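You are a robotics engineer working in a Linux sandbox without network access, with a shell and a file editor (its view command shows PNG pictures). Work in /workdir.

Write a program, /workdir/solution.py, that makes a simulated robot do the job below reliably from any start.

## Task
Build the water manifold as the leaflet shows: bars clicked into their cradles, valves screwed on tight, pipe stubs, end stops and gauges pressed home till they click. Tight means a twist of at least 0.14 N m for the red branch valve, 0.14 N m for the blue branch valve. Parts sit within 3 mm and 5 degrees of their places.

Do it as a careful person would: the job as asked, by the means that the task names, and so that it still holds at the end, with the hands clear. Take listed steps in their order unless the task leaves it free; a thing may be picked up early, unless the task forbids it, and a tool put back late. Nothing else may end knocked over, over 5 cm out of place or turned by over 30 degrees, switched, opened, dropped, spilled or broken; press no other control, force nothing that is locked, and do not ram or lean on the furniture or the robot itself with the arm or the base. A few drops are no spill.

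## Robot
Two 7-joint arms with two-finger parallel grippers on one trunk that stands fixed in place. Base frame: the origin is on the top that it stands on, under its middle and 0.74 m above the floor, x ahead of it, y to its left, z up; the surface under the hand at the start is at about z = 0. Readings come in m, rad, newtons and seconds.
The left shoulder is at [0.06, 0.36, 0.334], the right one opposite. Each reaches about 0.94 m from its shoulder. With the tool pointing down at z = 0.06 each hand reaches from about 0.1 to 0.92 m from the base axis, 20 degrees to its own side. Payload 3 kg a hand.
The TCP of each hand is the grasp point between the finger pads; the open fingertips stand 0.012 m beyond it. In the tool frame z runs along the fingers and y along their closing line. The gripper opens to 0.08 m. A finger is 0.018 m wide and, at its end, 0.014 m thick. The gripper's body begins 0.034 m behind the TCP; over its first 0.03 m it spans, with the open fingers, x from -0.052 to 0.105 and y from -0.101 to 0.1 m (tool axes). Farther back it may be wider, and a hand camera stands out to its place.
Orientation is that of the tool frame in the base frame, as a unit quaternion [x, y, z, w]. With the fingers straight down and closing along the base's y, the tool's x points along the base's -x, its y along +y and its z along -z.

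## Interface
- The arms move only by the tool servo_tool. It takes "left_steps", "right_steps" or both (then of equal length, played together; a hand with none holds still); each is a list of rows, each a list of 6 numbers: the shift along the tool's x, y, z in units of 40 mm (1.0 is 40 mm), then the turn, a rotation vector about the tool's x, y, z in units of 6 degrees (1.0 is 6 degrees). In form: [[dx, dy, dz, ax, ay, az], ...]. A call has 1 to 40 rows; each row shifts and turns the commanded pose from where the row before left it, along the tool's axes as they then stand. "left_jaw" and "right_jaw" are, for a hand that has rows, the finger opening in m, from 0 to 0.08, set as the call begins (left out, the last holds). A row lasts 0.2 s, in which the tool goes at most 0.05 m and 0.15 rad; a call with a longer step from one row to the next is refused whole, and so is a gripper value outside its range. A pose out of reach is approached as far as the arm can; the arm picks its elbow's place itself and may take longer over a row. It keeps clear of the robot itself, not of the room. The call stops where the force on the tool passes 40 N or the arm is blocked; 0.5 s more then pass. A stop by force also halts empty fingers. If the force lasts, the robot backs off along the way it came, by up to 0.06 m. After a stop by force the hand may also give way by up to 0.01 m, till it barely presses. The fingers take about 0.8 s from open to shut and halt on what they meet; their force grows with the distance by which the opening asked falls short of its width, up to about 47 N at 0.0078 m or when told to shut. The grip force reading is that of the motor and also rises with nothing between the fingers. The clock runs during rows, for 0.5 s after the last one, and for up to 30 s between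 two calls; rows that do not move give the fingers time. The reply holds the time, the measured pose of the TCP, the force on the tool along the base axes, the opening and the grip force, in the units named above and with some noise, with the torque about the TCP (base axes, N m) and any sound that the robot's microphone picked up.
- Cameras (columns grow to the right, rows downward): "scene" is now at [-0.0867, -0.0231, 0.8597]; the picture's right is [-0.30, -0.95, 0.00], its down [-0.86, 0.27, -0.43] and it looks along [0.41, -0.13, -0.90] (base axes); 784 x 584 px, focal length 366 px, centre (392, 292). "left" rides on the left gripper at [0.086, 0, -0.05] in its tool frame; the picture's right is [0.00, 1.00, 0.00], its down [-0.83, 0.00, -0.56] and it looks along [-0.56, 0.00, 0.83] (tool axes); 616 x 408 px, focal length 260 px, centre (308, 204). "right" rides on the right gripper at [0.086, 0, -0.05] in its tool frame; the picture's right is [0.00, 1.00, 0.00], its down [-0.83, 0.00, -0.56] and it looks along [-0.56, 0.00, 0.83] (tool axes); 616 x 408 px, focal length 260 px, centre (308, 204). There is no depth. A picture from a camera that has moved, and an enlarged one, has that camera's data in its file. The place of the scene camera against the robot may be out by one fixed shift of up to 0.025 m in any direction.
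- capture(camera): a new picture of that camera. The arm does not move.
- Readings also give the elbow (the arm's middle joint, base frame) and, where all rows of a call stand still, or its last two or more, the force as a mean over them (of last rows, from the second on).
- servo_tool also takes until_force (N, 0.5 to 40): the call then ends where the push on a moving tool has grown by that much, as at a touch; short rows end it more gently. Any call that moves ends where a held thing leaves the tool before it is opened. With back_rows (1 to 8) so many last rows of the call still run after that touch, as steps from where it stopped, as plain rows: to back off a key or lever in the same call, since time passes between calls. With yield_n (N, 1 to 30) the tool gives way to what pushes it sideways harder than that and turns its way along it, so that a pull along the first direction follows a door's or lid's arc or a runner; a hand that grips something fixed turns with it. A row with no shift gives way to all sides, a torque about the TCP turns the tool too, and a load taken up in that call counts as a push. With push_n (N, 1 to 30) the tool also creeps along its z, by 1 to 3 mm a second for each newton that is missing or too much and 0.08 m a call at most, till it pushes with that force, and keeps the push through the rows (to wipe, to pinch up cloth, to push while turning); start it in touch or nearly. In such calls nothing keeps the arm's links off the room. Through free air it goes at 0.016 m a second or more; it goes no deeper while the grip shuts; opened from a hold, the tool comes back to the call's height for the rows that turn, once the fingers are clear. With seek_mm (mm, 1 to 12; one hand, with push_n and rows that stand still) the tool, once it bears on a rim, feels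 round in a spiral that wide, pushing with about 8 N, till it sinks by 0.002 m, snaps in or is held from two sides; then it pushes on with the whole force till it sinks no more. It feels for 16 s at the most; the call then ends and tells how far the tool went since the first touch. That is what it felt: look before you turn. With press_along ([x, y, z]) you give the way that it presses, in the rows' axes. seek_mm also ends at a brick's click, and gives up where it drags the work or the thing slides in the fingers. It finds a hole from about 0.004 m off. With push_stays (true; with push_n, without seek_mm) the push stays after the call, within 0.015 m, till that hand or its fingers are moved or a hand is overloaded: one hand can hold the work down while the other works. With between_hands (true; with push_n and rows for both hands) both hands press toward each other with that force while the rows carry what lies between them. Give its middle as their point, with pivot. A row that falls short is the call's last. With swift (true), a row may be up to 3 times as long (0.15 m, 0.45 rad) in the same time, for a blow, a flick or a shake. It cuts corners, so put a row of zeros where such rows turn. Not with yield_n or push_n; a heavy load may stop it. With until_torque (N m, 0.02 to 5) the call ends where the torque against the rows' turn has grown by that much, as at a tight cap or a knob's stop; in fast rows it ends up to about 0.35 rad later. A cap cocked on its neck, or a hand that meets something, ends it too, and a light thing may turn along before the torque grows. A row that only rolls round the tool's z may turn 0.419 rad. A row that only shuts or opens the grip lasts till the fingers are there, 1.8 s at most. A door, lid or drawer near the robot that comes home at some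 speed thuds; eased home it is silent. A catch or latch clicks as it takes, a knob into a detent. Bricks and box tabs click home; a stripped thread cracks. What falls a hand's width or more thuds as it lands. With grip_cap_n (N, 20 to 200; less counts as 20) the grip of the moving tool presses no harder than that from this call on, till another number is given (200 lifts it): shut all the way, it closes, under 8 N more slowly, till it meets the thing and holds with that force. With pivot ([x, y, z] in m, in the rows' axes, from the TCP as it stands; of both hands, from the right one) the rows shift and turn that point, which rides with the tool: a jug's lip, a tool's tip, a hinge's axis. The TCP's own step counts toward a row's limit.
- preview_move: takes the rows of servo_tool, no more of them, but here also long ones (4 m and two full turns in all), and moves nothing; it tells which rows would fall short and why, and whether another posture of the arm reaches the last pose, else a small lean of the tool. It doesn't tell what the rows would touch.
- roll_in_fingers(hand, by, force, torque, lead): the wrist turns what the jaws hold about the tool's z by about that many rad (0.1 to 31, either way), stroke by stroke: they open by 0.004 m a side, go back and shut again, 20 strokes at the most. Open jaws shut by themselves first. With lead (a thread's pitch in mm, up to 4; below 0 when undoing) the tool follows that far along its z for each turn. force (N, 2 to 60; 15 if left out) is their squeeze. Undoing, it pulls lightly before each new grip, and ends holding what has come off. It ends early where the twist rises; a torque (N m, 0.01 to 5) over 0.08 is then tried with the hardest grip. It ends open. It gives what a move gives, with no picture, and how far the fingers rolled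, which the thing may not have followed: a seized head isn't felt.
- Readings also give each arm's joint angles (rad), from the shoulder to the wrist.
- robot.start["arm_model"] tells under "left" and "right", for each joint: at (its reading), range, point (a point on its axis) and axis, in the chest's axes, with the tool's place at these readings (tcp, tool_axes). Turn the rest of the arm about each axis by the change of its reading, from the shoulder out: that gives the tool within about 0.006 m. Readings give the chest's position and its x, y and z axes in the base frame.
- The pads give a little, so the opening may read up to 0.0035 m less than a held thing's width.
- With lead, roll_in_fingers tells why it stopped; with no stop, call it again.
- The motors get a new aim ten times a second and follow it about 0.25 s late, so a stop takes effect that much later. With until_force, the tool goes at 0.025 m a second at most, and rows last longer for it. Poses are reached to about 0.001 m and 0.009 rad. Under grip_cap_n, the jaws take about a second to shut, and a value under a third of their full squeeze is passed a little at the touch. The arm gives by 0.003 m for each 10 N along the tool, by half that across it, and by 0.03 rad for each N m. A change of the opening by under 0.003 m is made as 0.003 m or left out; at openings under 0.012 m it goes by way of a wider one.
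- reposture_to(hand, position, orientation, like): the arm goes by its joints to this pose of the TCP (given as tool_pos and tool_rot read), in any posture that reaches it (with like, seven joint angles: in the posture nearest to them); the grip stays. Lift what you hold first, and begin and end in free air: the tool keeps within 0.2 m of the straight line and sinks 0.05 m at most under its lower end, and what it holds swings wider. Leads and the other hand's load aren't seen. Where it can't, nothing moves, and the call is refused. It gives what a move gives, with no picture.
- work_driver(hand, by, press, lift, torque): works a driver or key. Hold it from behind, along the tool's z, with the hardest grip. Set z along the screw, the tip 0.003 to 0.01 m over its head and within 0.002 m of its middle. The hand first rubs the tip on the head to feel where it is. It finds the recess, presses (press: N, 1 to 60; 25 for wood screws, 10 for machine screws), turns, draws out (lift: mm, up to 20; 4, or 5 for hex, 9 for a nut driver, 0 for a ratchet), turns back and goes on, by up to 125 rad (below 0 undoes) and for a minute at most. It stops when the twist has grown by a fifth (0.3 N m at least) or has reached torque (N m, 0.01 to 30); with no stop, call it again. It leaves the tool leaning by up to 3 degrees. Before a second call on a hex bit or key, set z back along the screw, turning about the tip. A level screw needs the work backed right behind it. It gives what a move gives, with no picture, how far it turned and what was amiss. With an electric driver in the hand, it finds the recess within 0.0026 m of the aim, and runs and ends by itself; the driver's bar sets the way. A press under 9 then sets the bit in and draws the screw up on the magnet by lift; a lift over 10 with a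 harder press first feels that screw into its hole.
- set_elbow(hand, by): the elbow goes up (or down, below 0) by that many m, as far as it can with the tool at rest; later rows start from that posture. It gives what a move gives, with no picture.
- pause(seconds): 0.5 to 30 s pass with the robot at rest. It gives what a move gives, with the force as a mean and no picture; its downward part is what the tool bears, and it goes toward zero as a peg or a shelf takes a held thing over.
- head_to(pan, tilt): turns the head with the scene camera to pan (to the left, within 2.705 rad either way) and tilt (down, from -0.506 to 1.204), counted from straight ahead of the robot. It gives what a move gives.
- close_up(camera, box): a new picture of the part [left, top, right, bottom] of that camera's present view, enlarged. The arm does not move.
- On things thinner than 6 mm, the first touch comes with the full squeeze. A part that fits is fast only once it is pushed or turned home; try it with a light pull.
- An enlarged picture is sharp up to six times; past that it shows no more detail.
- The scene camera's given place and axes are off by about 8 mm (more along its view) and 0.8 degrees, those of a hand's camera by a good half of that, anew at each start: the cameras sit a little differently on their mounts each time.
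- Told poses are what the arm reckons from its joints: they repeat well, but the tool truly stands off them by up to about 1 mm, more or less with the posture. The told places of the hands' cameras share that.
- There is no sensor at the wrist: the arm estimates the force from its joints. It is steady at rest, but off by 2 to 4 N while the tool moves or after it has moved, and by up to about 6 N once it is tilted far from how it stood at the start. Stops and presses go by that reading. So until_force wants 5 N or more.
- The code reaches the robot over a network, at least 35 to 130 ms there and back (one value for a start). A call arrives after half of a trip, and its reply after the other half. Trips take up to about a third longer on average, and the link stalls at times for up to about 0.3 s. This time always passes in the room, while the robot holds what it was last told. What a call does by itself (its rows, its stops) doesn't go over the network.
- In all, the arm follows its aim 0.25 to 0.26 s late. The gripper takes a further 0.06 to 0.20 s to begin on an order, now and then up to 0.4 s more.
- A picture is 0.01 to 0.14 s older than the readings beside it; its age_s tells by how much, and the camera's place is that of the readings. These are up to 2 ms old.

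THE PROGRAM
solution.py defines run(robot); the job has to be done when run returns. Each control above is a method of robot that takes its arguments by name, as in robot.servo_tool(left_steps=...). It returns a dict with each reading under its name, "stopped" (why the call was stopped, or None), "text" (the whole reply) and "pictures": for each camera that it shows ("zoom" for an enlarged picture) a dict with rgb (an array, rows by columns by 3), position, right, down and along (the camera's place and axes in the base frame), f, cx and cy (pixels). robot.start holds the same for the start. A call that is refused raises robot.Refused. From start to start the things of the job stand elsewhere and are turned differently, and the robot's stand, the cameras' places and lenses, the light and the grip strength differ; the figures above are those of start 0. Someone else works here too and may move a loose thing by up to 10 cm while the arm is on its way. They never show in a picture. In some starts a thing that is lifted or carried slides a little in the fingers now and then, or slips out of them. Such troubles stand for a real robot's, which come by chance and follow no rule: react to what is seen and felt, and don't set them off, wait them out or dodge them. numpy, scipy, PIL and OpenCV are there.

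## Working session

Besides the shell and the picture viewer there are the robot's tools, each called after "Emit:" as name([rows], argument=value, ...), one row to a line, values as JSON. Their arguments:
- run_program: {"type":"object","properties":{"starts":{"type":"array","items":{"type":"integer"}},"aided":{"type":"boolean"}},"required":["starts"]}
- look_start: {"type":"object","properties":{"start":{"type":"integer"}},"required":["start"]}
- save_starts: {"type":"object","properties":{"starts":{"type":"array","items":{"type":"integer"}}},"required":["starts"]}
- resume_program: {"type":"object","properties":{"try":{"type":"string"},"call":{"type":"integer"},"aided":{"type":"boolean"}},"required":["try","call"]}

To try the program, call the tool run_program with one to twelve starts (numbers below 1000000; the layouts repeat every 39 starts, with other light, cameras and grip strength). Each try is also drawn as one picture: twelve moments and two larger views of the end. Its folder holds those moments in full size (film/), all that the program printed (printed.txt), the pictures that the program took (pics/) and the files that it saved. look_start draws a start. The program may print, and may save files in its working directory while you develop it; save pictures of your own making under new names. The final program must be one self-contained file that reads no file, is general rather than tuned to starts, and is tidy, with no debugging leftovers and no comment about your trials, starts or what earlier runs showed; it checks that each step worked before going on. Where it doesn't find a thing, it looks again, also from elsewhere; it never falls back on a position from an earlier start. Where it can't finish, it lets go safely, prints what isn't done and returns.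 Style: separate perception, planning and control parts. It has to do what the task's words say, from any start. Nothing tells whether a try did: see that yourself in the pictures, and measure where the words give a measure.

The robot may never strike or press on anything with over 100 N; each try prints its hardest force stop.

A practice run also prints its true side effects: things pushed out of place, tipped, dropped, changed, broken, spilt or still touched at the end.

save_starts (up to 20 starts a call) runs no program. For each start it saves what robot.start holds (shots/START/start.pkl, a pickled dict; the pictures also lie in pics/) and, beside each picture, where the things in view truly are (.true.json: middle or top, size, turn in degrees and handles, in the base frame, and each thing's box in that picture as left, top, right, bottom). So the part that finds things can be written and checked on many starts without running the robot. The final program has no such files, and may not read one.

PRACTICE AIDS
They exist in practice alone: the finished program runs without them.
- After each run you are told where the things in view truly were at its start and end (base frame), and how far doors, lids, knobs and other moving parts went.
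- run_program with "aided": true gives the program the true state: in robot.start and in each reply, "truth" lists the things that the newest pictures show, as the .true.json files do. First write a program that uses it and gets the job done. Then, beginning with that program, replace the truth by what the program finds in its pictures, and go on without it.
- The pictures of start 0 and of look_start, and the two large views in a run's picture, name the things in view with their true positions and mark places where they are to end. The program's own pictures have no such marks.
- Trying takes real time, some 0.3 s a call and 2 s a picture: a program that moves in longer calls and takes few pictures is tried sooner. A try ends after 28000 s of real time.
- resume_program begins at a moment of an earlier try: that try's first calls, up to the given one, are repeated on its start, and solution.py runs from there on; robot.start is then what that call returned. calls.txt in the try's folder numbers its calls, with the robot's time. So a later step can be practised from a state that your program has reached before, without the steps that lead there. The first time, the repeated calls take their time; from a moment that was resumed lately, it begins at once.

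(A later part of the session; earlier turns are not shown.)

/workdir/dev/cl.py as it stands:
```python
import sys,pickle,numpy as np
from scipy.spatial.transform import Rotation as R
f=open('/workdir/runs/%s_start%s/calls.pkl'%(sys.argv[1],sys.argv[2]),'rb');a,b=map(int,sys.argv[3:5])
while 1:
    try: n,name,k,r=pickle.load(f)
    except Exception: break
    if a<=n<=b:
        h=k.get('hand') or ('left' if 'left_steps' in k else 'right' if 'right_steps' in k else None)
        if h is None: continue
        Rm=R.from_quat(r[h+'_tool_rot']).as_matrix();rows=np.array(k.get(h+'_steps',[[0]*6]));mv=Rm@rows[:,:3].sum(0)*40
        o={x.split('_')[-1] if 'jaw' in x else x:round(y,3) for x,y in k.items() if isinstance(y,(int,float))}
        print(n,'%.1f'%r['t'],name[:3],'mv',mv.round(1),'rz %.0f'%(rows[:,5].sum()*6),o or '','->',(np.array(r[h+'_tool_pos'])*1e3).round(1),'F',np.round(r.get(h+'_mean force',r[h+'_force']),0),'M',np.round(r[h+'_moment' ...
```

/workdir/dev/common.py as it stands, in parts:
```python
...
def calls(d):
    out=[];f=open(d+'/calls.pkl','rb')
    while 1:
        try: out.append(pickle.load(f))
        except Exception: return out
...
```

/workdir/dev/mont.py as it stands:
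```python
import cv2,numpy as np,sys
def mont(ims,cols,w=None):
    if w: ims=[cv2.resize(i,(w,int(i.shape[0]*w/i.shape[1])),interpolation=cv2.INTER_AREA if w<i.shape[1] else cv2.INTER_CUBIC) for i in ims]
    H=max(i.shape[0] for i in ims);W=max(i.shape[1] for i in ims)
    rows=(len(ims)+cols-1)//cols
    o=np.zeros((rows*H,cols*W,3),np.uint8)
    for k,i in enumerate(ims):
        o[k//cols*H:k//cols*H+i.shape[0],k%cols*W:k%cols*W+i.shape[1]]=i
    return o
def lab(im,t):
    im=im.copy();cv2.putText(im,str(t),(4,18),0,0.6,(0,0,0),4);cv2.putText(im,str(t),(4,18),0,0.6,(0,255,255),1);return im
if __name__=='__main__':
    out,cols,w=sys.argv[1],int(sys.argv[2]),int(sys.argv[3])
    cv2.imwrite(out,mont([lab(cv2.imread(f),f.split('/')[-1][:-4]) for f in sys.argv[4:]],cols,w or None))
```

```bash
cd /workdir && cat > dev/t_x42.py <<'E'
import re,glob
for d in sorted(glob.glob('/workdir/runs/042_start*')):
    L=open(d+'/log.txt',errors='replace').read().split('\n');cur=None
    for l in L:
        if '  on: ' in l and cur is None or 'PLAN' in l and ' mount ' in l: cur=[]
        m=re.match(r'\s*[\d.]+ #(\d+)\s+valve ([\d.]+) (\[.*?\]) (\[.*\])',l)
        if m and cur is not None: cur.append('#%s %.0f(z%.1f)'%(m[1],eval(m[4])[2],eval(m[3])[2]))
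        if 'RESULT' in l and cur is not None:
            print(d[-2:],' '.join(cur),l.split('RESULT')[1]);cur=None
E
python3 dev/t_x42.py; grep -a -h 'pop\|crack\|40' runs/042_start*/log.txt | grep -a 'heard' | grep -a 'pop\|crack\|passed\|force' | cut -c1-200 | head -40
```

```text
54 #351 2(z6.1) #375 -22(z6.5) #401 -41(z6.4) #423 -66(z7.3) #514 -44(z2.1)  2 right 0 -65.9 -43.6 True 3.0
54 #2212 1(z6.0) #2237 -22(z6.3) #2265 -39(z6.0) #2289 -66(z6.5) #2382 -68(z0.7)  2 right 0 -66.1 -68.0 True 3.11
54 #4069 -1(z5.9) #4094 -22(z7.3) #4121 0(z7.2) #4210 0(z2.0)  2 right 0 0.2 0.0 True 3.17
56 #363 -3(z6.3) #389 -23(z6.4) #416 6(z6.2) #443 -23(z6.1) #528 4(z0.5)  0 left 0 -22.9 4.3 True 2.94
56 #1086 -2(z6.5) #1112 -22(z6.5) #1142 -37(z6.3) #1170 -66(z6.6) #1262 -68(z0.9)  1 right 0 -66.2 -67.5 True 3.06
56 #2999 -0(z6.4) #3027 -22(z6.2) #3056 -37(z6.0) #3083 -66(z6.2) #3177 -40(z1.0)  1 right 0 -66.3 -39.8 True 3.17
56 #4835 -1(z6.5) #4866 -22(z6.3) #4898 -37(z6.1) #4928 -67(z6.2) #5021 -40(z1.2)  1 left 0 -67.3 -39.9 True 3.11
57 #412 1(z5.4) #444 -23(z5.6) #476 -37(z5.6) #508 -66(z5.7) #594 -61(z0.2)  1 left 0 -65.9 -60.6 True 3.0
57 #2417 2(z5.5) #2448 -23(z5.1) #2480 2(z5.4) #2571 0(z-0.1)  1 left 0 1.7 0.3 True 3.0
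57 #3118 2(z5.6) #3143 -23(z5.6) #3169 1(z5.7) #3257 0(z-0.0)  2 left 0 1.0 0.0 True 3.11
57 #4762 1(z5.3) #4791 -21(z5.3) #4818 -38(z5.3) #4842 -56(z5.6) #4936 -59(z0.1)  2 left 0 -56.0 -58.6 True 3.17
59 #336 5(z5.4) #367 -22(z5.6) #399 -39(z5.7) #430 -67(z5.8) #522 -70(z0.7)  1 left 0 -66.6 -69.5 True 3.06
59 #2194 -1(z6.1) #2222 -22(z6.1) #2254 -38(z6.1) #2282 -66(z5.8) #2374 -68(z0.7)  1 right 0 -66.5 -67.6 True 3.06
59 #4010 -1(z6.1) #4040 -22(z6.0) #4071 -38(z5.9) #4101 -66(z6.0) #4193 -40(z0.5)  1 right 0 -66.1 -39.9 True 3.06
60 #283 2(z6.5) #309 -22(z6.6) #339 -38(z6.5) #366 -66(z6.4) #453 -68(z1.4)  1 left 0 -65.9 -67.9 True 3.06
60 #1871 4(z4.9) #1898 -22(z5.2) #1924 -38(z5.2) #1951 -67(z5.3) #2045 -69(z-0.4)  2 right 0 -66.6 -69.0 True 3.11
60 #2343 3(z4.8) #2375 -18(z5.1) #2407 -38(z5.1) #2438 -51(z5.3) #2531 -54(z-0.1)  1 right 0 -50.6 -53.5 True 3.11
60 #3641 -3(z5.3) #3672 -21(z5.2) #3701 -44(z5.1) #3731 -59(z5.5) #3824 -62(z-0.0)  1 right 0 -58.7 -61.8 True 3.11
61 #375 -1(z5.2) #403 -23(z5.5) #433 -38(z5.6) #460 -66(z5.6) #549 -65(z0.2)  2 left 0 -65.7 -64.6 True 3.17
61 #2296 -1(z5.1) #2324 -22(z5.7) #2350 -37(z5.6) #2378 -66(z5.4) #2470 -68(z0.3)  2 left 0 -65.8 -67.8 True 3.06
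61 #4220 3(z6.5) #4245 -22(z7.5) #4271 1(z7.5) #4359 -0(z2.1)  2 right 0 1.1 -0.1 True 3.11
62 #442 5(z6.2) #470 -23(z6.3) #502 1(z5.8) #590 1(z1.3)  1 left 0 1.1 0.7 True 3.11
62 #900 -0(z4.9) #925 -23(z4.8) #948 -38(z4.6) #973 -66(z4.9) #1064 -41(z-0.5)  0 right 0 -66.0 -41.2 True 3.0
62 #2782 -3(z4.9) #2807 -23(z5.1) #2830 -38(z5.2) #2854 -66(z5.0) #2948 -42(z-0.4)  0 right 0 -66.0 -41.7 True 3.17
62 #4576 0(z6.3) #4600 -22(z6.0) #4627 1(z6.6) #4719 0(z0.9)  0 left 0 0.8 0.3 True 3.0
63 #336 4(z6.0) #365 -22(z6.6) #393 -38(z6.8) #420 -66(z6.4) #506 -61(z1.3)  2 left 0 -66.2 -61.3 True 3.0
63 #2241 1(z6.3) #2267 -23(z6.4) #2293 2(z6.2) #2384 1(z1.2)  2 left 0 1.6 1.2 True 3.0
63 #3978 0(z5.8) #4002 -22(z7.5) #4028 -36(z7.2) #4051 -66(z7.2) #4145 -39(z1.9)  2 right 0 -65.8 -39.1 True 3.11
66 #333 4(z5.1) #361 -22(z5.3) #387 -38(z5.3) #416 -61(z5.5) #505 -62(z-0.2)  2 left 0 -61.4 -61.8 True 3.17
66 #2371 0(z5.2) #2399 -22(z5.5) #2425 -36(z5.2) #2452 -56(z5.3) #2544 -58(z0.2)  2 left 0 -56.4 -58.3 True 3.06
66 #4324 4(z5.1) #4347 -22(z5.0) #4369 -37(z5.0) #4394 -66(z4.7) #4486 -59(z-0.2)  2 right 0 -66.3 -59.1 True 3.06
67 #377 4(z5.8) #405 -22(z5.8) #429 -38(z6.0) #455 -64(z6.2) #544 -60(z1.0)  2 left 0 -63.6 -59.9 True 3.17
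67 #2308 -1(z5.9) #2337 -22(z6.1) #2366 -37(z6.3) #2389 -66(z6.4) #2481 -66(z0.8)  2 left 0 -66.2 -66.3 True 3.06
67 #4170 -2(z5.6) #4195 -22(z5.9) #4219 -38(z6.5) #4241 -66(z6.0) #4334 -62(z0.5)  2 right 0 -65.9 -61.7 True 3.06
68 #362 4(z6.6) #394 -22(z6.8) #425 -38(z6.9) #457 -66(z6.5) #546 -62(z1.7)  1 left 0 -66.0 -62.4 True 3.17
68 #2283 0(z6.7) #2314 -23(z6.3) #2345 -41(z6.7) #2377 -65(z6.5) #2462 -54(z1.6)  1 left 0 -64.9 -54.3 True 2.94
68 #4123 1(z5.9) #4150 -22(z6.0) #4176 -39(z6.0) #4202 -67(z6.2) #4294 -62(z0.9)  1 right 0 -66.7 -62.2 True 3.06
69 #338 1(z5.7) #364 -22(z6.0) #391 0(z5.6) #485 1(z0.7)  2 left 0 0.4 1.0 True 3.17
69 #1969 1(z5.5) #1995 -23(z5.9) #2020 2(z5.9) #2114 1(z0.3)  2 left 0 1.7 1.2 True 3.17
69 #3611 -2(z5.5) #3635 -22(z5.4) #3660 -38(z5.7) #3683 -66(z6.8) #3775 -40(z1.6)  2 right 0 -65.9 -40.2 True 3.06
 557.7 #407     servo None heard pop pos [362.3, -179.1, 115.0] F [-0.7, 0.8, -7.5] w 0.0231
1338.3 #1007     servo None heard pop pos [361.8, -179.6, 113.4] F [0.2, 3.1, -8.8] w 0.0228
1710.4 #1296     servo None heard pop pos [361.9, -180.0, 115.0] F [-0.6, 1.5, -9.2] w 0.0228
2078.8 #1582     servo None heard pop pos [361.8, -179.9, 113.1] F [-0.2, 3.8, -8.6] w 0.0228
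2449.7 #1870     servo None heard pop pos [361.4, -180.1, 113.0] F [-0.6, 1.7, -7.7] w 0.0228
5307.7 #4075     servo None heard pop pos [361.7, -20.8, 113.9] F [0.2, -1.0, -9.6] w 0.0231
5943.4 #4562     servo None heard pop pos [361.3, -21.0, 113.8] F [0.0, -1.5, -9.9] w 0.0248
6270.2 #4811     servo None heard pop pos [362.2, -20.2, 113.1] F [-2.1, -0.1, -8.5] w 0.0231
 906.4 #664     servo None heard pop pos [362.4, -230.5, 109.9] F [-2.6, 7.8, 13.0] w 0.0246
5737.8 #4317     servo e tool passed its limit at 40 N (the readings are from after the stop) heard None pos [363.0, -69.8, 108.9] F [3.3, -0.2, 0.5] w 0.0227
7337.5 #5506     servo None heard pop pos [268.0, -228.7, 114.3] F [-0.3, 1.8, -7.9] w 0.0229
2460.4 #1898     servo None heard pop pos [362.1, -330.1, 117.4] F [-0.5, 1.4, -7.4] w 0.0229
6649.6 #5173     servo None heard pop pos [268.7, -329.2, 113.4] F [-2.1, -3.5, -6.6] w 0.0229
7055.3 #5486     servo None heard pop pos [268.4, -329.2, 113.3] F [-2.8, -3.4, -6.7] w 0.0229
 250.4 #186     servo e tool passed its limit at 40 N (the readings are from after the stop) heard snap pos [361.9, -150.2, 38.6] F [3.0, 0.1, -8.1] w 0.0282
 547.7 #412     servo None heard pop pos [363.1, -229.3, 110.3] F [1.5, 3.1, 18.9] w 0.023
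6358.7 #5085     servo e tool passed its limit at 40 N (the readings are from after the stop) heard None pos [362.1, -68.6, 108.3] F [0.8, -1.4, 0.5] w 0.0355
 288.8 #204     servo None heard pop pos [268.4, 250.2, 39.4] F [2.4, 0.3, -2.6] w 0.0281
 744.5 #547     servo None heard pop pos [362.3, 170.7, 114.9] F [1.6, 3.5, -5.1] w 0.0248
3524.4 #2630     servo None heard pop pos [361.5, 329.5, 114.4] F [1.8, 4.4, -3.8] w 0.023
4275.3 #3194     servo None heard pop pos [361.4, 329.7, 114.1] F [0.3, -2.8, -5.0] w 0.023
4771.5 #3562     servo e tool passed its limit at 40 N (the readings are from after the stop) heard None pos [266.9, 250.1, 72.3] F [1.0, -1.7, 6.5] w 0.0004
5269.4 #3923     servo None heard pop pos [268.1, 170.9, 115.4] F [0.8, -0.3, -1.6] w 0.023
5996.0 #4464     servo None heard pop pos [266.7, 171.1, 115.8] F [1.8, 3.2, -2.7] w 0.023
6910.2 #5150     servo None heard pop pos [267.5, 170.3, 111.6] F [0.7, -3.0, -2.9] w 0.023
1222.1 #929     servo None heard pop pos [363.0, -328.7, 114.0] F [1.3, 2.6, -6.6] w 0.0248
2287.4 #1791     servo None heard pop pos [362.3, -328.8, 114.6] F [0.5, 3.0, -6.9] w 0.0248
5342.1 #4226     servo None heard pop pos [363.0, -171.0, 114.3] F [-1.6, -0.8, -4.4] w 0.0229
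5804.2 #4584     servo None heard pop pos [363.7, -170.3, 112.8] F [-6.8, -1.4, 19.1] w 0.0244
 272.6 #204     servo e tool passed its limit at 40 N (the readings are from after the stop) heard snap pos [362.1, -149.9, 72.5] F [-0.5, 0.4, -1.1] w 0.0
 331.1 #247     servo None heard pop pos [268.2, -130.0, 40.3] F [-1.6, 0.6, -1.1] w 0.041
 368.7 #273     servo e tool passed its limit at 40 N (the readings are from after the stop) heard None pos [362.4, -150.0, 72.4] F [-1.2, 1.9, 2.9] w 0.0
1195.7 #878     servo None heard pop pos [360.5, -150.6, 111.7] F [-0.7, 2.7, 2.4] w 0.0245
4994.9 #3984     servo None heard pop pos [362.0, -170.7, 116.8] F [0.7, 1.3, -0.3] w 0.023
6165.1 #4908     servo None heard pop pos [360.6, -171.6, 114.8] F [0.0, 0.0, -7.1] w 0.0228
1168.7 #910     servo None heard pop pos [364.9, -328.8, 115.1] F [-1.6, 2.0, -7.6] w 0.0246
1707.7 #1350     servo None heard pop pos [362.5, -328.9, 114.5] F [-2.4, 0.2, -7.6] w 0.023
2333.3 #1858     servo None heard pop pos [361.9, -328.8, 114.6] F [-0.8, 0.9, -4.7] w 0.0246
1237.5 #931     servo None heard pop pos [361.9, -328.7, 114.2] F [1.1, 2.8, -7.3] w 0.0246
1784.7 #1358     servo None heard pop pos [362.6, -328.8, 114.4] F [1.0, 3.6, -5.1] w 0.023
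```

```bash
cd /workdir && cat src/46_grasp.py; sed -n 1,163p src/12_parts.py
```

```text
# ======================================================================================
# Planning: ways to take hold
# ======================================================================================

# How high on a part's axis the TCP lies when it takes the part from above, and the width there.
TOP_GRIPS = {"bar": (41.5 * MM, 20 * MM), "valve": (57 * MM, 24.5 * MM), "short stub": (60 * MM, 16 * MM),
             "long stub": (90 * MM, 16 * MM), "end stop": (18 * MM, 24.8 * MM), "gauge": (33 * MM, 42 * MM)}
LEANS = np.array([0, 15, -15, 30, -30, 45]) * DEG
RIGHTING_LEANS = np.array([44, 39, 48, -28, -23, -31]) * DEG
TIP_GAP = 2.2 * MM  # the fingertips keep this far above what a thing rests on
WIDE_OPEN = 80 * MM


@dataclass
class Grasp:
    """A tool pose in which a hand takes a thing as it rests."""
    tool: np.ndarray
    width: float
    cost: float
    lifts: bool = True  # if not, it is only good for sliding the thing
    slack: float = 13 * MM  # how much wider than the thing the fingers open
    hold: np.ndarray = None  # the thing's pose in the tool's frame, once the pads have squared it

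    @property
    def opening(self):
        return min(self.width + self.slack, WIDE_OPEN)


def standing(thing):
    return bool(thing.axis[2] > 0.9)


def lean_of(tools):
    return np.arccos(np.clip(-tools[..., 2, 2], -1, 1))


def finger_reach(lean):
    """How far the fingertips of a leaning hand stand below its TCP, and beside it."""
    c, s = np.cos(lean), abs(np.sin(lean))
    return 12 * MM * c + 9 * MM * s, 12 * MM * s + 9 * MM * c


def grasp_at(place, floor, yaw, lean, width, cost):
    """A grasp with the hand leant toward the yaw (which lifts its camera) and its fingertips above a floor."""
    height = max(place[2], floor + finger_reach(lean)[0] + TIP_GAP)
    return Grasp(frame(pointing_down(yaw) @ rot(EY, lean), (*place[:2], height)), width, cost)


def grasps_from_above(thing, floor):
    """Grasps of the upper end of a thing that stands on either end."""
    height, width = TOP_GRIPS[thing.kind]
    leans, cost = LEANS, 0.0
    if thing.kind == "bar":
        floor, cost = floor + BAR_TOP - 0.5 * MM, 3.0
    elif not standing(thing):
        height, width = 5 * MM, 30 * MM if thing.kind == "valve" else 24.8 * MM
        leans = np.r_[LEANS, 50 * DEG, 58 * DEG]
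    place, front = carry(thing.pose, height * EZ), heading(thing.pose[:3, 0]) * (thing.kind == "valve")
    askew = 4 * (thing.kind == "valve") * (np.cos(6 * ALL_ROUND) < 0.5)  # a valve only sits true if held by its flats
    return [grasp_at(place, floor, front + yaw, lean, width, cost + extra + 5 * abs(lean))
            for lean in leans for yaw, extra in zip(ALL_ROUND, askew)]


def grasps_across(thing, floor, place, width, direction, cost):
    """Grasps whose fingers close square to a direction."""
    return [grasp_at(carry(thing.pose, place), floor, heading(direction) + turn, lean, width, cost + 5 * abs(lean))
            for turn in (0, np.pi) for lean in LEANS]


def righting_grasps(thing, floor):
    """Grasps of a lying thing's top end, leant so that a quarter turn of the hand stands it up."""
    height, width = TOP_GRIPS[thing.kind]
    found = []
    for lean in RIGHTING_LEANS:
        beside = finger_reach(lean)[1]
        along = {"bar": BAR_TOP + 2 * MM + beside, "valve": 45.8 * MM + beside, "end stop": 22 * MM}.get(thing.kind, height)
        found.append(grasp_at(carry(thing.pose, along * EZ), floor, heading(thing.axis) + np.pi * (lean < 0), lean,
                              width, 4 * abs(lean - (44 if lean > 0 else -28) * DEG) + (lean < 0)))
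    return found


def bar_grasps(bar, floor):
    found = grasps_from_above(bar, floor) if standing(bar) else righting_grasps(bar, floor)
    for x in np.array([0, 20, -20, 40, -40, 55, -55, 80, -80, 103, -103]) * MM:
        from_stud = abs((x + STUD_PITCH / 2) % STUD_PITCH - STUD_PITCH / 2)
        width = STUD_TOP if from_stud < 12 * MM and not standing(bar) else BAR_TOP
        place = (x, 0, 18 * MM if standing(bar) else width / 2)
        if standing(bar) or not 5 * MM < from_stud < 22 * MM:
            for grasp in grasps_across(bar, floor, place, width, bar.pose[:3, 0], min(abs(x) / 0.028, 2.5) ** 2):
                grasp.lifts = abs(x) < 0.06
                found.append(grasp)
    return found


def lying_grasps(thing, floor):
    height, width = TOP_GRIPS[thing.kind]
    length = thing.shape.corners[:, 2].max()
    found = righting_grasps(thing, floor)
    place = (0, 0, height if thing.kind in ("valve", "gauge") else length / 2)
    found += grasps_across(thing, floor, place, width, thing.axis, 1)
    if thing.kind == "valve":
        found += grasps_across(thing, floor, (0, 0, 1.5 * MM), 31 * MM, thing.axis, 2)
        if abs(thing.pose[2, 0]) < 0.3:
            found += grasps_across(thing, floor, (5.6 * MM, 0, 28 * MM), 37 * MM, thing.axis, 1)
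    sideways = np.cross(thing.axis, EZ)
    for aside in (0, 4 * MM, -4 * MM) if length < 72 * MM else ():
        place = length / 2 * EZ + aside * sideways @ thing.pose[:3, :3]
        found += grasps_across(thing, floor, place, length, sideways, 1.5 + 200 * abs(aside))
    return found


def cramped_grasps(grasp, floor):
    """A grasp leant and turned a little, with the fingers less wide open, for where there's hardly any room."""
    for lean, turn in itertools.product(np.array([0, 7, -7]) * DEG, np.array([0, 10, -10]) * DEG):
        tool = spin(EZ, turn, grasp.tool[:3, 3]) @ grasp.tool @ spin(EY, lean)
        rise = floor + TIP_GAP + finger_reach(lean_of(tool))[0] - tool[2, 3]
        yield replace(grasp, tool=raised(tool, max(rise, 0)), slack=9 * MM, cost=grasp.cost + 1 + 4 * abs(turn))


def grasps(thing, cramped=False):
    """All the ways to take a thing, whatever stands round it."""
    ways = bar_grasps if thing.kind == "bar" else grasps_from_above if abs(thing.axis[2]) > 0.8 else lying_grasps
    floor = thing.points[:, 2].min()
    found = ways(thing, floor)
    if cramped:
        found = [variant for grasp in found for variant in cramped_grasps(grasp, floor)]
    for grasp in found:
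        hold = inverse(grasp.tool) @ thing.pose
        axis = hold[:3, 2]
        grasp.hold = turn_onto(axis, axis * (EY if abs(axis[1]) > 0.7 else 1 - EY)) @ hold
        grasp.cost += 12 * abs(axis[1]) * thing.racked
    return found


# ======================================================================================
# The things of the job
# ======================================================================================

ROWS = {RED: -47.3 * MM, BLUE: 47.3 * MM}  # the bars' places across the board
BOARD_TOP, CRADLE_FLOOR = 12 * MM, 20 * MM
STUD_PITCH = 80 * MM
BAR_TOP, STUD_TOP, VALVE_TOP = 28 * MM, 40 * MM, 58 * MM
RACK_HOLES, RACK_FLOOR, RACK_TOP = (-60 * MM, 0.0, 60 * MM), 5 * MM, 25 * MM
LENGTHS = {"short stub": 70 * MM, "long stub": 100 * MM}
PARTS = Counter({("end stop", BRASS): 4, ("gauge", WHITE): 2, **{
    (kind, colour): count for colour in ROWS for kind, count in
    (("bar", 1), ("valve", 3), ("short stub", 2), ("long stub", 1))}})
ROUND = ("short stub", "long stub", "end stop", "gauge")
ON_SIDE = spin(EY, np.pi / 2)  # lays a thing's z along x


def board_shape():
    solids = [box(WOOD, (-88.3, 88.3), (-150, 150), (0, 12))]
    for (colour, x), end in itertools.product(ROWS.items(), (1, -1)):
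        at = shift(x / MM)
        solids += [box(colour, (-19, 19), (end * 90.8, end * 120.4), (12, 19.5), at),
                   box(colour, (-19, 19), (end * 116, end * 120.4), (19.5, 30.3), at)]
        solids += [box(colour, (side * 14.8, side * 19), (end * 90.8, end * 116), (19.5, 35), at) for side in (1, -1)]
    return Shape(solids, 5 * MM)


def bar_shape(colour):
    ends = (-114, -50, -30, 30, 50, 114)
    section = [(side * y, 14 + up * z) for y, z in ((14, 11.5), (13.3, 13.3), (11.5, 14)) for side in (1, -1) for up in (1, -1)]
    solids = [Solid(colour if k % 2 else BRASS, [(x, y, z) for x in ends[k:k + 2] for y, z in section]) for k in range(5)]
    return Shape(solids + [rod(BRASS, 10.25, 28, 40, 16, shift(x)) for x in (-80, 0, 80)])


def valve_shape(colour):
    """The lever stands out along x."""
    return Shape([rod(BRASS, 16.17, 0, 14, 6), rod(BRASS, 12.9, 14, 39), rod(BRASS, 12, 39, 53.3),
                  rod(colour, 12.6, 53.3, 58), rod(BRASS, 9.6, 57, 58.1),
                  rod(ANY, 8, 57.5, 58.2, 12), rod(ANY, 10.5, -0.05, 1, 12),
                  rod(BRASS, 4.2, 12, 18, 8, shift(z=28) @ ON_SIDE),
                  Solid(colour, [(x, y * (5 - cut), 28 + z * (15.3 - cut)) for x, cut in
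                                 ((18, 1.2), (19.3, 0), (22.9, 0), (24.2, 1.2)) for y in (1, -1) for z in (1, -1)])])


def socket():
    """The open end of an end stop or a gauge: its dark ring, its rim and its bore."""
    return [rod(ANY, 12.4, 0, 3.5), rod(BRASS, 12, -0.03, 0.5), rod(BRASS, 8, -0.06, 0.5, 12)]


def leaflet_shape():
    """The card, which faces -x, and the room that its easel takes."""
    card = box(WHITE, (0, 1), (-214, 214), (0, 306), shift(z=2) @ spin(EY, 30 * DEG))
    easel = Solid(ANY, [(x, y, z) for x, z in ((2, 0), (155, 265), (170, 0)) for y in (-212, 212)])
    return Shape([card, easel], 8 * MM)


def arm_foot_shape():
    """The fixed foot of an arm with the column above it, a little larger than it is."""
    plate = [(x, side * y, z) for x, y in ((78, 20), (60, 55), (10, 83), (-60, 100), (-160, 66))
             for side in (1, -1) for z in (0, 25)]
    hood = lathe(ANY, [(74, 0), (74, 60), (64, 145)], 16).corners / MM
    return Shape([Solid(ANY, np.r_[plate, hood, [(-130, 55, 115), (-130, -55, 115)]]), rod(ANY, 63, 145, 250, 16)], 7 * MM)


def mast_shape():
    """The post of the scene camera, with room for its head."""
    neck = Solid(ANY, [(x, y, z) for front, z in ((42, 70), (16, 220)) for x in (-170, front) for y in (-40, 40)])
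    return Shape([rod(ANY, 54, 0, 70, 12), neck, box(ANY, (-170, 20), (-40, 40), (220, 700)),
                  box(ANY, (-200, 40), (-130, 130), (700, 960))], 12 * MM)


@functools.cache
def shape_of(kind, colour):
    if kind in LENGTHS:
        length = LENGTHS[kind] / MM
        return Shape([rod(colour, 8, 0, length), rod(ANY, 6, -0.02, 1, 12), rod(ANY, 6, length - 1, length + 0.02, 12)], 3 * MM)
    return {"board": board_shape,
            "leaflet": leaflet_shape,
            "arm foot": arm_foot_shape,
            "mast": mast_shape,
            "clutter": lambda: Shape([box(ANY, (-60, 840), (-950, 950), (105, 110))], 25 * MM),
            "back of the bench": lambda: Shape([Solid(ANY, [(x, y, z) for y in (-620, 620) for x, z in
                                                            ((500, 110), (590, 275), (840, 275))])], 25 * MM),
            "bar": lambda: bar_shape(colour),
            "valve": lambda: valve_shape(colour),
            "rack": lambda: Shape([box(WOOD, (-85.3, 85.3), (-22.8, 22.8), (0, 24.5))]),
            "end stop": lambda: Shape(socket() + [lathe(BRASS, [(12.3, 3.5), (12.4, 22.5), (10.2, 25)])]),
            "gauge": lambda: Shape(socket() + [rod(BRASS, 12.2, 3.5, 25), rod(GREY, 19.5, 24.9, 26), rod(ANY, 20.9, 25, 39),
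                                               rod(WHITE, 20.5, 39, 40)])}[kind]()


@dataclass
class Rest:
    """A way to rest on the bench, with the turns in which it is worth trying."""
    pose: np.ndarray
    yaws: np.ndarray


@functools.cache
def rest_poses(kind):
    def resting(turn, turns=2 * np.pi, step=15 * DEG):
        shape = shape_of(kind, RED)
        x, y, _ = carry(turn, shape.middle)
        return Rest(shift(-x, -y, -carry(turn, shape.corners)[:, 2].min()) @ turn, np.arange(0, turns - 1e-6, step))
    upright, over = np.eye(4), spin(EX, np.pi)
    if kind == "bar":
        return [resting(upright, np.pi, 4 * DEG), resting(spin(EX, np.pi / 2), step=4 * DEG)]
    if kind == "valve":
        return [resting(upright, step=30 * DEG), resting(over, step=30 * DEG)] + [
            resting(ON_SIDE @ spin(EZ, roll * DEG)) for roll in (90, -90, 150, -150, 60, -60)]
    if kind in LENGTHS:
        return [resting(ON_SIDE, np.pi, 8 * DEG), resting(upright, DEG)]
    if kind in ("end stop", "gauge"):
        tilt = spin(EY, -19 * DEG if kind == "gauge" else 0)
        return [resting(upright, DEG), resting(over, DEG), resting(tilt @ ON_SIDE, step=20 * DEG)]
    return [resting(upright, np.pi, 5 * DEG) if kind == "rack" else resting(upright, step=6 * DEG)]


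@dataclass(eq=False)
class Thing:
    """Something in the room, with its pose in the base frame."""
    kind: str
    colour: int
    pose: np.ndarray
    shape: Shape = None

    def __post_init__(self):
        self.shape = self.shape or shape_of(self.kind, self.colour)

    def __str__(self):
        return {RED: "red ", BLUE: "blue "}.get(self.colour, "") + self.kind

    @property
    def middle(self):
        return carry(self.pose, self.shape.middle)

    @property
    def axis(self):
        return self.pose[:3, 2]

    @property
    def points(self):
        return carry(self.pose, self.shape.points)

    @property
    def racked(self):
        return self.kind in LENGTHS and self.axis[2] > 0.9 and self.pose[2, 3] > RACK_FLOOR / 2


@functools.cache
def hand_shape(opening_mm):
    """The gripper in the tool's frame: two fingers, body, box and camera."""
    solids = []
    for side in (1, -1):
        def finger(outline):
            return Solid(ANY, [(x * half, side * (opening_mm / 2 + y), z) for half, y, z in outline for x in (1, -1)])
        solids += [finger([(9, y, z) for y in (0, 14.3) for z in (-6, 12)]),
                   finger([(9.5, 4, -6), (9.5, 15.5, -2), (10.5, 26.5, -20), (10.5, 26.5, -34), (10.5, 9, -34)])]
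    return Shape(solids + [box(ANY, (-21, 21), (-104, 104), (-112, -34)), box(ANY, (-53, -21), (-17, 17), (-82, -44)),
                           box(ANY, (21, 80), (-6, 6), (-100, -68)),
                           box(ANY, (-13, 13), (-15, 15), (-13, 13), shift(93, 0, -66) @ spin(EY, -34 * DEG))])
```

```bash
cd /workdir; cat > dev/t_oct.py <<'E'
from common import *
import re,collections
from scipy.spatial.transform import Rotation as R
rows=[]
for d in sorted(glob.glob('/workdir/runs/04[12]_start*')):
    L=open(d+'/log.txt',errors='replace').read().split('\n');C=calls(d);idx={c[0]:k for k,c in enumerate(C)}
    for l in L:
        m=re.match(r'\s*[\d.]+ #(\d+)\s+valve ([\d.]+) (\[.*?\]) (\[.*\])',l)
        if not m: continue
        n=int(m[1]);yaw=eval(m[4])[2]
        for c in [C[idx[k]] for k in range(n+1,n+10) if k in idx]:
            if c[1]=='reposture_to': break
            if c[1]=='servo_tool' and c[2].get('grip_cap_n')==28:
                h='left' if 'left_steps' in c[2] else 'right';X=R.from_quat(c[3][h+'_tool_rot']).as_matrix()[:,0]
                rows.append(((np.degrees(np.arctan2(X[1],X[0]))-yaw)%180,c[3][h+'_gripper_width']*1e3));break
rows=np.array(rows)
for a in (0,60,120):
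    s=rows[np.abs((rows[:,0]-a+90)%180-90)<10];print(a,len(s),collections.Counter(s[:,1].round(1).tolist()).most_common(8))
E
timeout 500 python3 dev/t_oct.py; grep -n "def fit_in_hand" -A45 src/*.py | cut -d- -f3- | cut -c1-160; python3 dev/cl.py 041 63 330 420 | grep -v 'rz 20' | cut -c1-170
```

```text
0 967 [(24.6, 436), (24.7, 298), (24.8, 175), (24.4, 44), (24.5, 12), (24.1, 2)]
60 155 [(23.8, 100), (23.7, 21), (24.0, 10), (24.1, 9), (23.0, 4), (23.9, 3), (23.6, 3), (23.2, 2)]
120 51 [(23.7, 16), (23.8, 14), (24.0, 5), (23.9, 4), (24.1, 4), (23.5, 2), (23.6, 2), (23.2, 2)]
src/24_fit.py:110:def fit_in_hand(thing, tool, width, views, others):
    """Fits a held thing, which may have slid or turned between the pads; gives the share of borders found."""
    closing = tool[:3, 1]
    along = unit(np.cross(np.cross(closing, thing.axis if abs(thing.axis @ closing) < 0.7 else tool[:3, 2]), closing))
    anchor = frame(np.c_[np.cross(closing, along), closing, along], tool[:3, 3])
    by_stud = thing.kind == "bar" and width < BAR_TOP - 4 * MM
    swivels = np.array([0, 17, -17] if by_stud or thing.kind == "valve" else [0]) * DEG
    droops = np.array([0, 20, -20, 40, -40, 58, -58] if by_stud else [0]) * DEG
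    roll, start = 0.15 if swivels.any() else 0.01 * (thing.kind == "bar"), thing.pose
    tilt = 0.01 if thing.kind in ("end stop", "gauge") else 0.15  # these are too squat for a tilt to show
    best = fit(thing, views, others, anchor, (1 * MM, 0.5 * MM, 0.7 * MM, 0.002, 0.004, roll))
    for swivel, droop in itertools.product(swivels, droops):
        slipped = Thing(thing.kind, thing.colour, spin(closing, droop, tool[:3, 3]) @ spin(along, swivel, tool[:3, 3]) @ start)
        support = fit(slipped, views, others, anchor, (4 * MM, 1 * MM, 5 * MM, 0.01, tilt, roll), FROM_AFAR)
        if support > best + 0.05:
            thing.pose, best = slipped.pose, support
    return best


# Borders of light and dark at a finger's pad (mm, y from its face): two ends, a count, and the way to the dark side.
PAD_BORDERS = [((8.75, 9.45, -4.5), (8.75, 9.35, 9), 16, -EY), ((8.75, 1.5, 10.55), (8.75, 8.5, 10.55), 6, -EZ),
               ((8.75, 10.5, 10.55), (8.75, 13, 10.55), 3, EZ), ((-8.75, 1.5, -5.95), (-8.75, 7.5, -5.95), 6, EZ)]


def fit_to_fingers(pictures, opening, on_tool):
    """Shifts a hand camera's pose on the tool till the fingers' pads lie where its pictures show them."""
    grey = np.mean([picture["rgb"].mean(-1) for picture in pictures], axis=0, dtype=np.float32)
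    level, view = np.sqrt(cv2.GaussianBlur(grey, (0, 0), 0.8)), View(pictures[0], on_tool, (0, 0))
    borders = [(side * (point * MM + opening / 2 * EY), side * dark) for a, b, count, dark in PAD_BORDERS
               for point in np.linspace(a, b, count) for side in np.array([(1, 1, 1), (1, -1, 1)])]
    points, darker = np.swapaxes(borders, 0, 1)
    best = np.zeros(3)
    for step, count in ((1 * MM, 15), (0.3 * MM, 5), (0.08 * MM, 5)):
        tries = best + step * np.array(list(itertools.product(range(-count, count + 1), repeat=3)))
        light, dark = (cv2.remap(level, view.project(points + side * max(step, 0.25 * MM) * darker - tries[:, None])
                                 .astype(np.float32), None, cv2.INTER_LINEAR) for side in (-1, 1))
        best = tries[(light - dark).sum(1).argmax()]
    return shift(*best) @ on_tool


def fit_to_board(views, board, on_tool):
    """Turns a hand camera's pose about the TCP till its views agree on the board, which is fitted too."""
    spread = np.array([0.01, 0.01, 0.01, 0.02, 0.02, 0.05, 0.4 * MM])  # the camera's turn, the board's move, a swell
    tools, start, state = [view.pose @ inverse(on_tool) for view in views], board.pose, np.zeros(7)
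    for reach in np.repeat((12 * MM, 6 * MM, 3 * MM, 1.5 * MM), 3):
        H, g = np.eye(7), -state / spread
330 474.1 ser mv [0. 0. 0.] rz 0 {'jaw': 0.036} -> [ 361.8 -330.5  159.6] F [-0. -1.  0.] M [ 0.05 -0.04 -0.1 ] w36.0  
331 476.1 ser mv [0. 0. 0.] rz -145  -> [ 361.4 -330.6  159.8] F [-1. -1.  0.] M [ 0.25 -0.08 -0.09] w36.0  
335 478.9 ser mv [0. 0. 0.] rz -70  -> [ 362.3 -330.5  159.7] F [-0. -0. -0.] M [ 0.11  0.11 -0.14] w36.0  
339 481.3 ser mv [0. 0. 0.] rz 33  -> [ 361.1 -330.9  161. ] F [-1. -0. -1.] M [ 0.02 -0.14 -0.22] w36.0  
340 483.9 ser mv [  0.    0.2 -50. ] rz -0 {'until_force': 9} -> [ 362.  -329.7  109.9] F [ 0. -2.  1.] M [-0.01  0.14 -0.2 ] w36.0  
341 485.1 ser mv [-0.  0.  0.] rz 0  -> [ 361.9 -329.7  110.2] F [ 0. -2.  1.] M [-0.01  0.15 -0.2 ] w36.0  
342 485.8 ser mv [0. 0. 0.] rz 0  -> [ 361.9 -329.7  110.1] F [ 0. -2.  1.] M [-0.01  0.12 -0.2 ] w36.0  
343 487.2 ser mv [0. 0. 0.] rz 0 {'grip_cap_n': 28, 'jaw': 0.0} -> [ 361.9 -330.1  110.2] F [ 0. -2.  1.] M [ 0.04  0.13 -0.19] w24.7  
344 488.6 ser mv [-0.  -0.  -1.5] rz 0  -> [ 362.  -330.1  110.1] F [-1.  0.  5.] M [ 0.07  0.16 -0.19] w24.7  
358 504.9 ser mv [0. 0. 0.] rz 0 {'grip_cap_n': 200, 'jaw': 0.036} -> [ 362.2 -330.2  107.7] F [-0. -1.  2.] M [ 0.01 -0.15 -0.25] w35.8  
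359 506.2 ser mv [0.  0.  2.6] rz 0  -> [ 362.1 -330.2  111.1] F [-1. -1.  1.] M [ 0.06 -0.22 -0.16] w35.8  
360 509.0 ser mv [0. 0. 0.] rz -240  -> [ 362.4 -330.5  111.4] F [-2. -0.  1.] M [-0.09 -0.15 -0.04] w35.8  
361 510.4 ser mv [0. 0. 0.] rz 0 {'grip_cap_n': 28, 'jaw': 0.0} -> [ 362.6 -330.1  111.1] F [-1.  0.  1.] M [-0.01 -0.09 -0.13] w23.8  
362 511.7 ser mv [-0.  -0.  -1.5] rz 0  -> [ 362.6 -330.1  111.1] F [-2.  1.  3.] M [-0.01 -0.06 -0.12] w23.8  
375 527.1 ser mv [0. 0. 0.] rz 0 {'grip_cap_n': 200, 'jaw': 0.036} -> [ 361.9 -329.3  109.7] F [-1. -1. -0.] M [ 0.03 -0.06 -0.15] w36.0  
376 528.5 ser mv [-0.   0.   2.5] rz 0  -> [ 361.2 -328.9  111.6] F [-1. -1. -0.] M [ 0.01  0.01 -0.06] w36.0  
377 531.2 ser mv [0. 0. 0.] rz -240  -> [ 361.6 -329.3  112. ] F [0. 0. 0.] M [-0.32  0.07 -0.25] w36.0  
378 532.6 ser mv [0. 0. 0.] rz 0 {'grip_cap_n': 28, 'jaw': 0.0} -> [ 360.9 -329.6  112.3] F [-0. -2. -1.] M [-0.18  0.02 -0.3 ] w24.5  
379 534.0 ser mv [ 0.  -0.  -1.5] rz 0  -> [ 360.9 -329.7  112.2] F [-1. -1.  2.] M [-0.16  0.07 -0.31] w24.5  
392 550.1 ser mv [0. 0. 0.] rz 0 {'grip_cap_n': 200, 'jaw': 0.036} -> [ 362.  -330.   110.6] F [-1. -2.  1.] M [ 0.17 -0.17 -0.12] w36.0  
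393 551.4 ser mv [-0.   0.   2.5] rz 0  -> [ 361.2 -329.7  113.2] F [-0. -1.  0.] M [ 0.17  0.05 -0.21] w36.0  
394 554.2 ser mv [0. 0. 0.] rz -240  -> [ 362.4 -329.7  113.4] F [-0. -2.  1.] M [ 0.19  0.04 -0.2 ] w36.0  
395 555.6 ser mv [0. 0. 0.] rz 0 {'grip_cap_n': 28, 'jaw': 0.0} -> [ 362.  -330.   113.3] F [-1. -2.  1.] M [ 0.19 -0.02 -0.16] w24.2  
396 556.9 ser mv [-0.  -0.  -1.5] rz 0  -> [ 362.1 -330.1  113.2] F [-2. -1.  4.] M [ 0.27  0.   -0.17] w24.2  
409 572.8 ser mv [0. 0. 0.] rz 0 {'grip_cap_n': 200, 'jaw': 0.036} -> [ 361.9 -329.3  111.7] F [ 1. -1.  1.] M [ 0.    0.03 -0.04] w36.0  
410 574.1 ser mv [-0.   0.   2.5] rz 0  -> [ 361.2 -329.1  113.8] F [-0. -1.  1.] M [ 0.03 -0.12 -0.19] w36.0  
411 577.0 ser mv [0. 0. 0.] rz -240  -> [ 360.2 -329.7  114.1] F [-2. -0.  0.] M [ 0.07 -0.17 -0.31] w36.0  
412 578.4 ser mv [0. 0. 0.] rz 0 {'grip_cap_n': 28, 'jaw': 0.0} -> [ 360.4 -329.6  114.1] F [-2. -0.  0.] M [ 0.08 -0.17 -0.25] w24.2  
413 579.8 ser mv [-0.   0.  -1.5] rz 0  -> [ 360.4 -329.6  114.1] F [-3.  1.  4.] M [ 0.14 -0.16 -0.26] w24.0  
```

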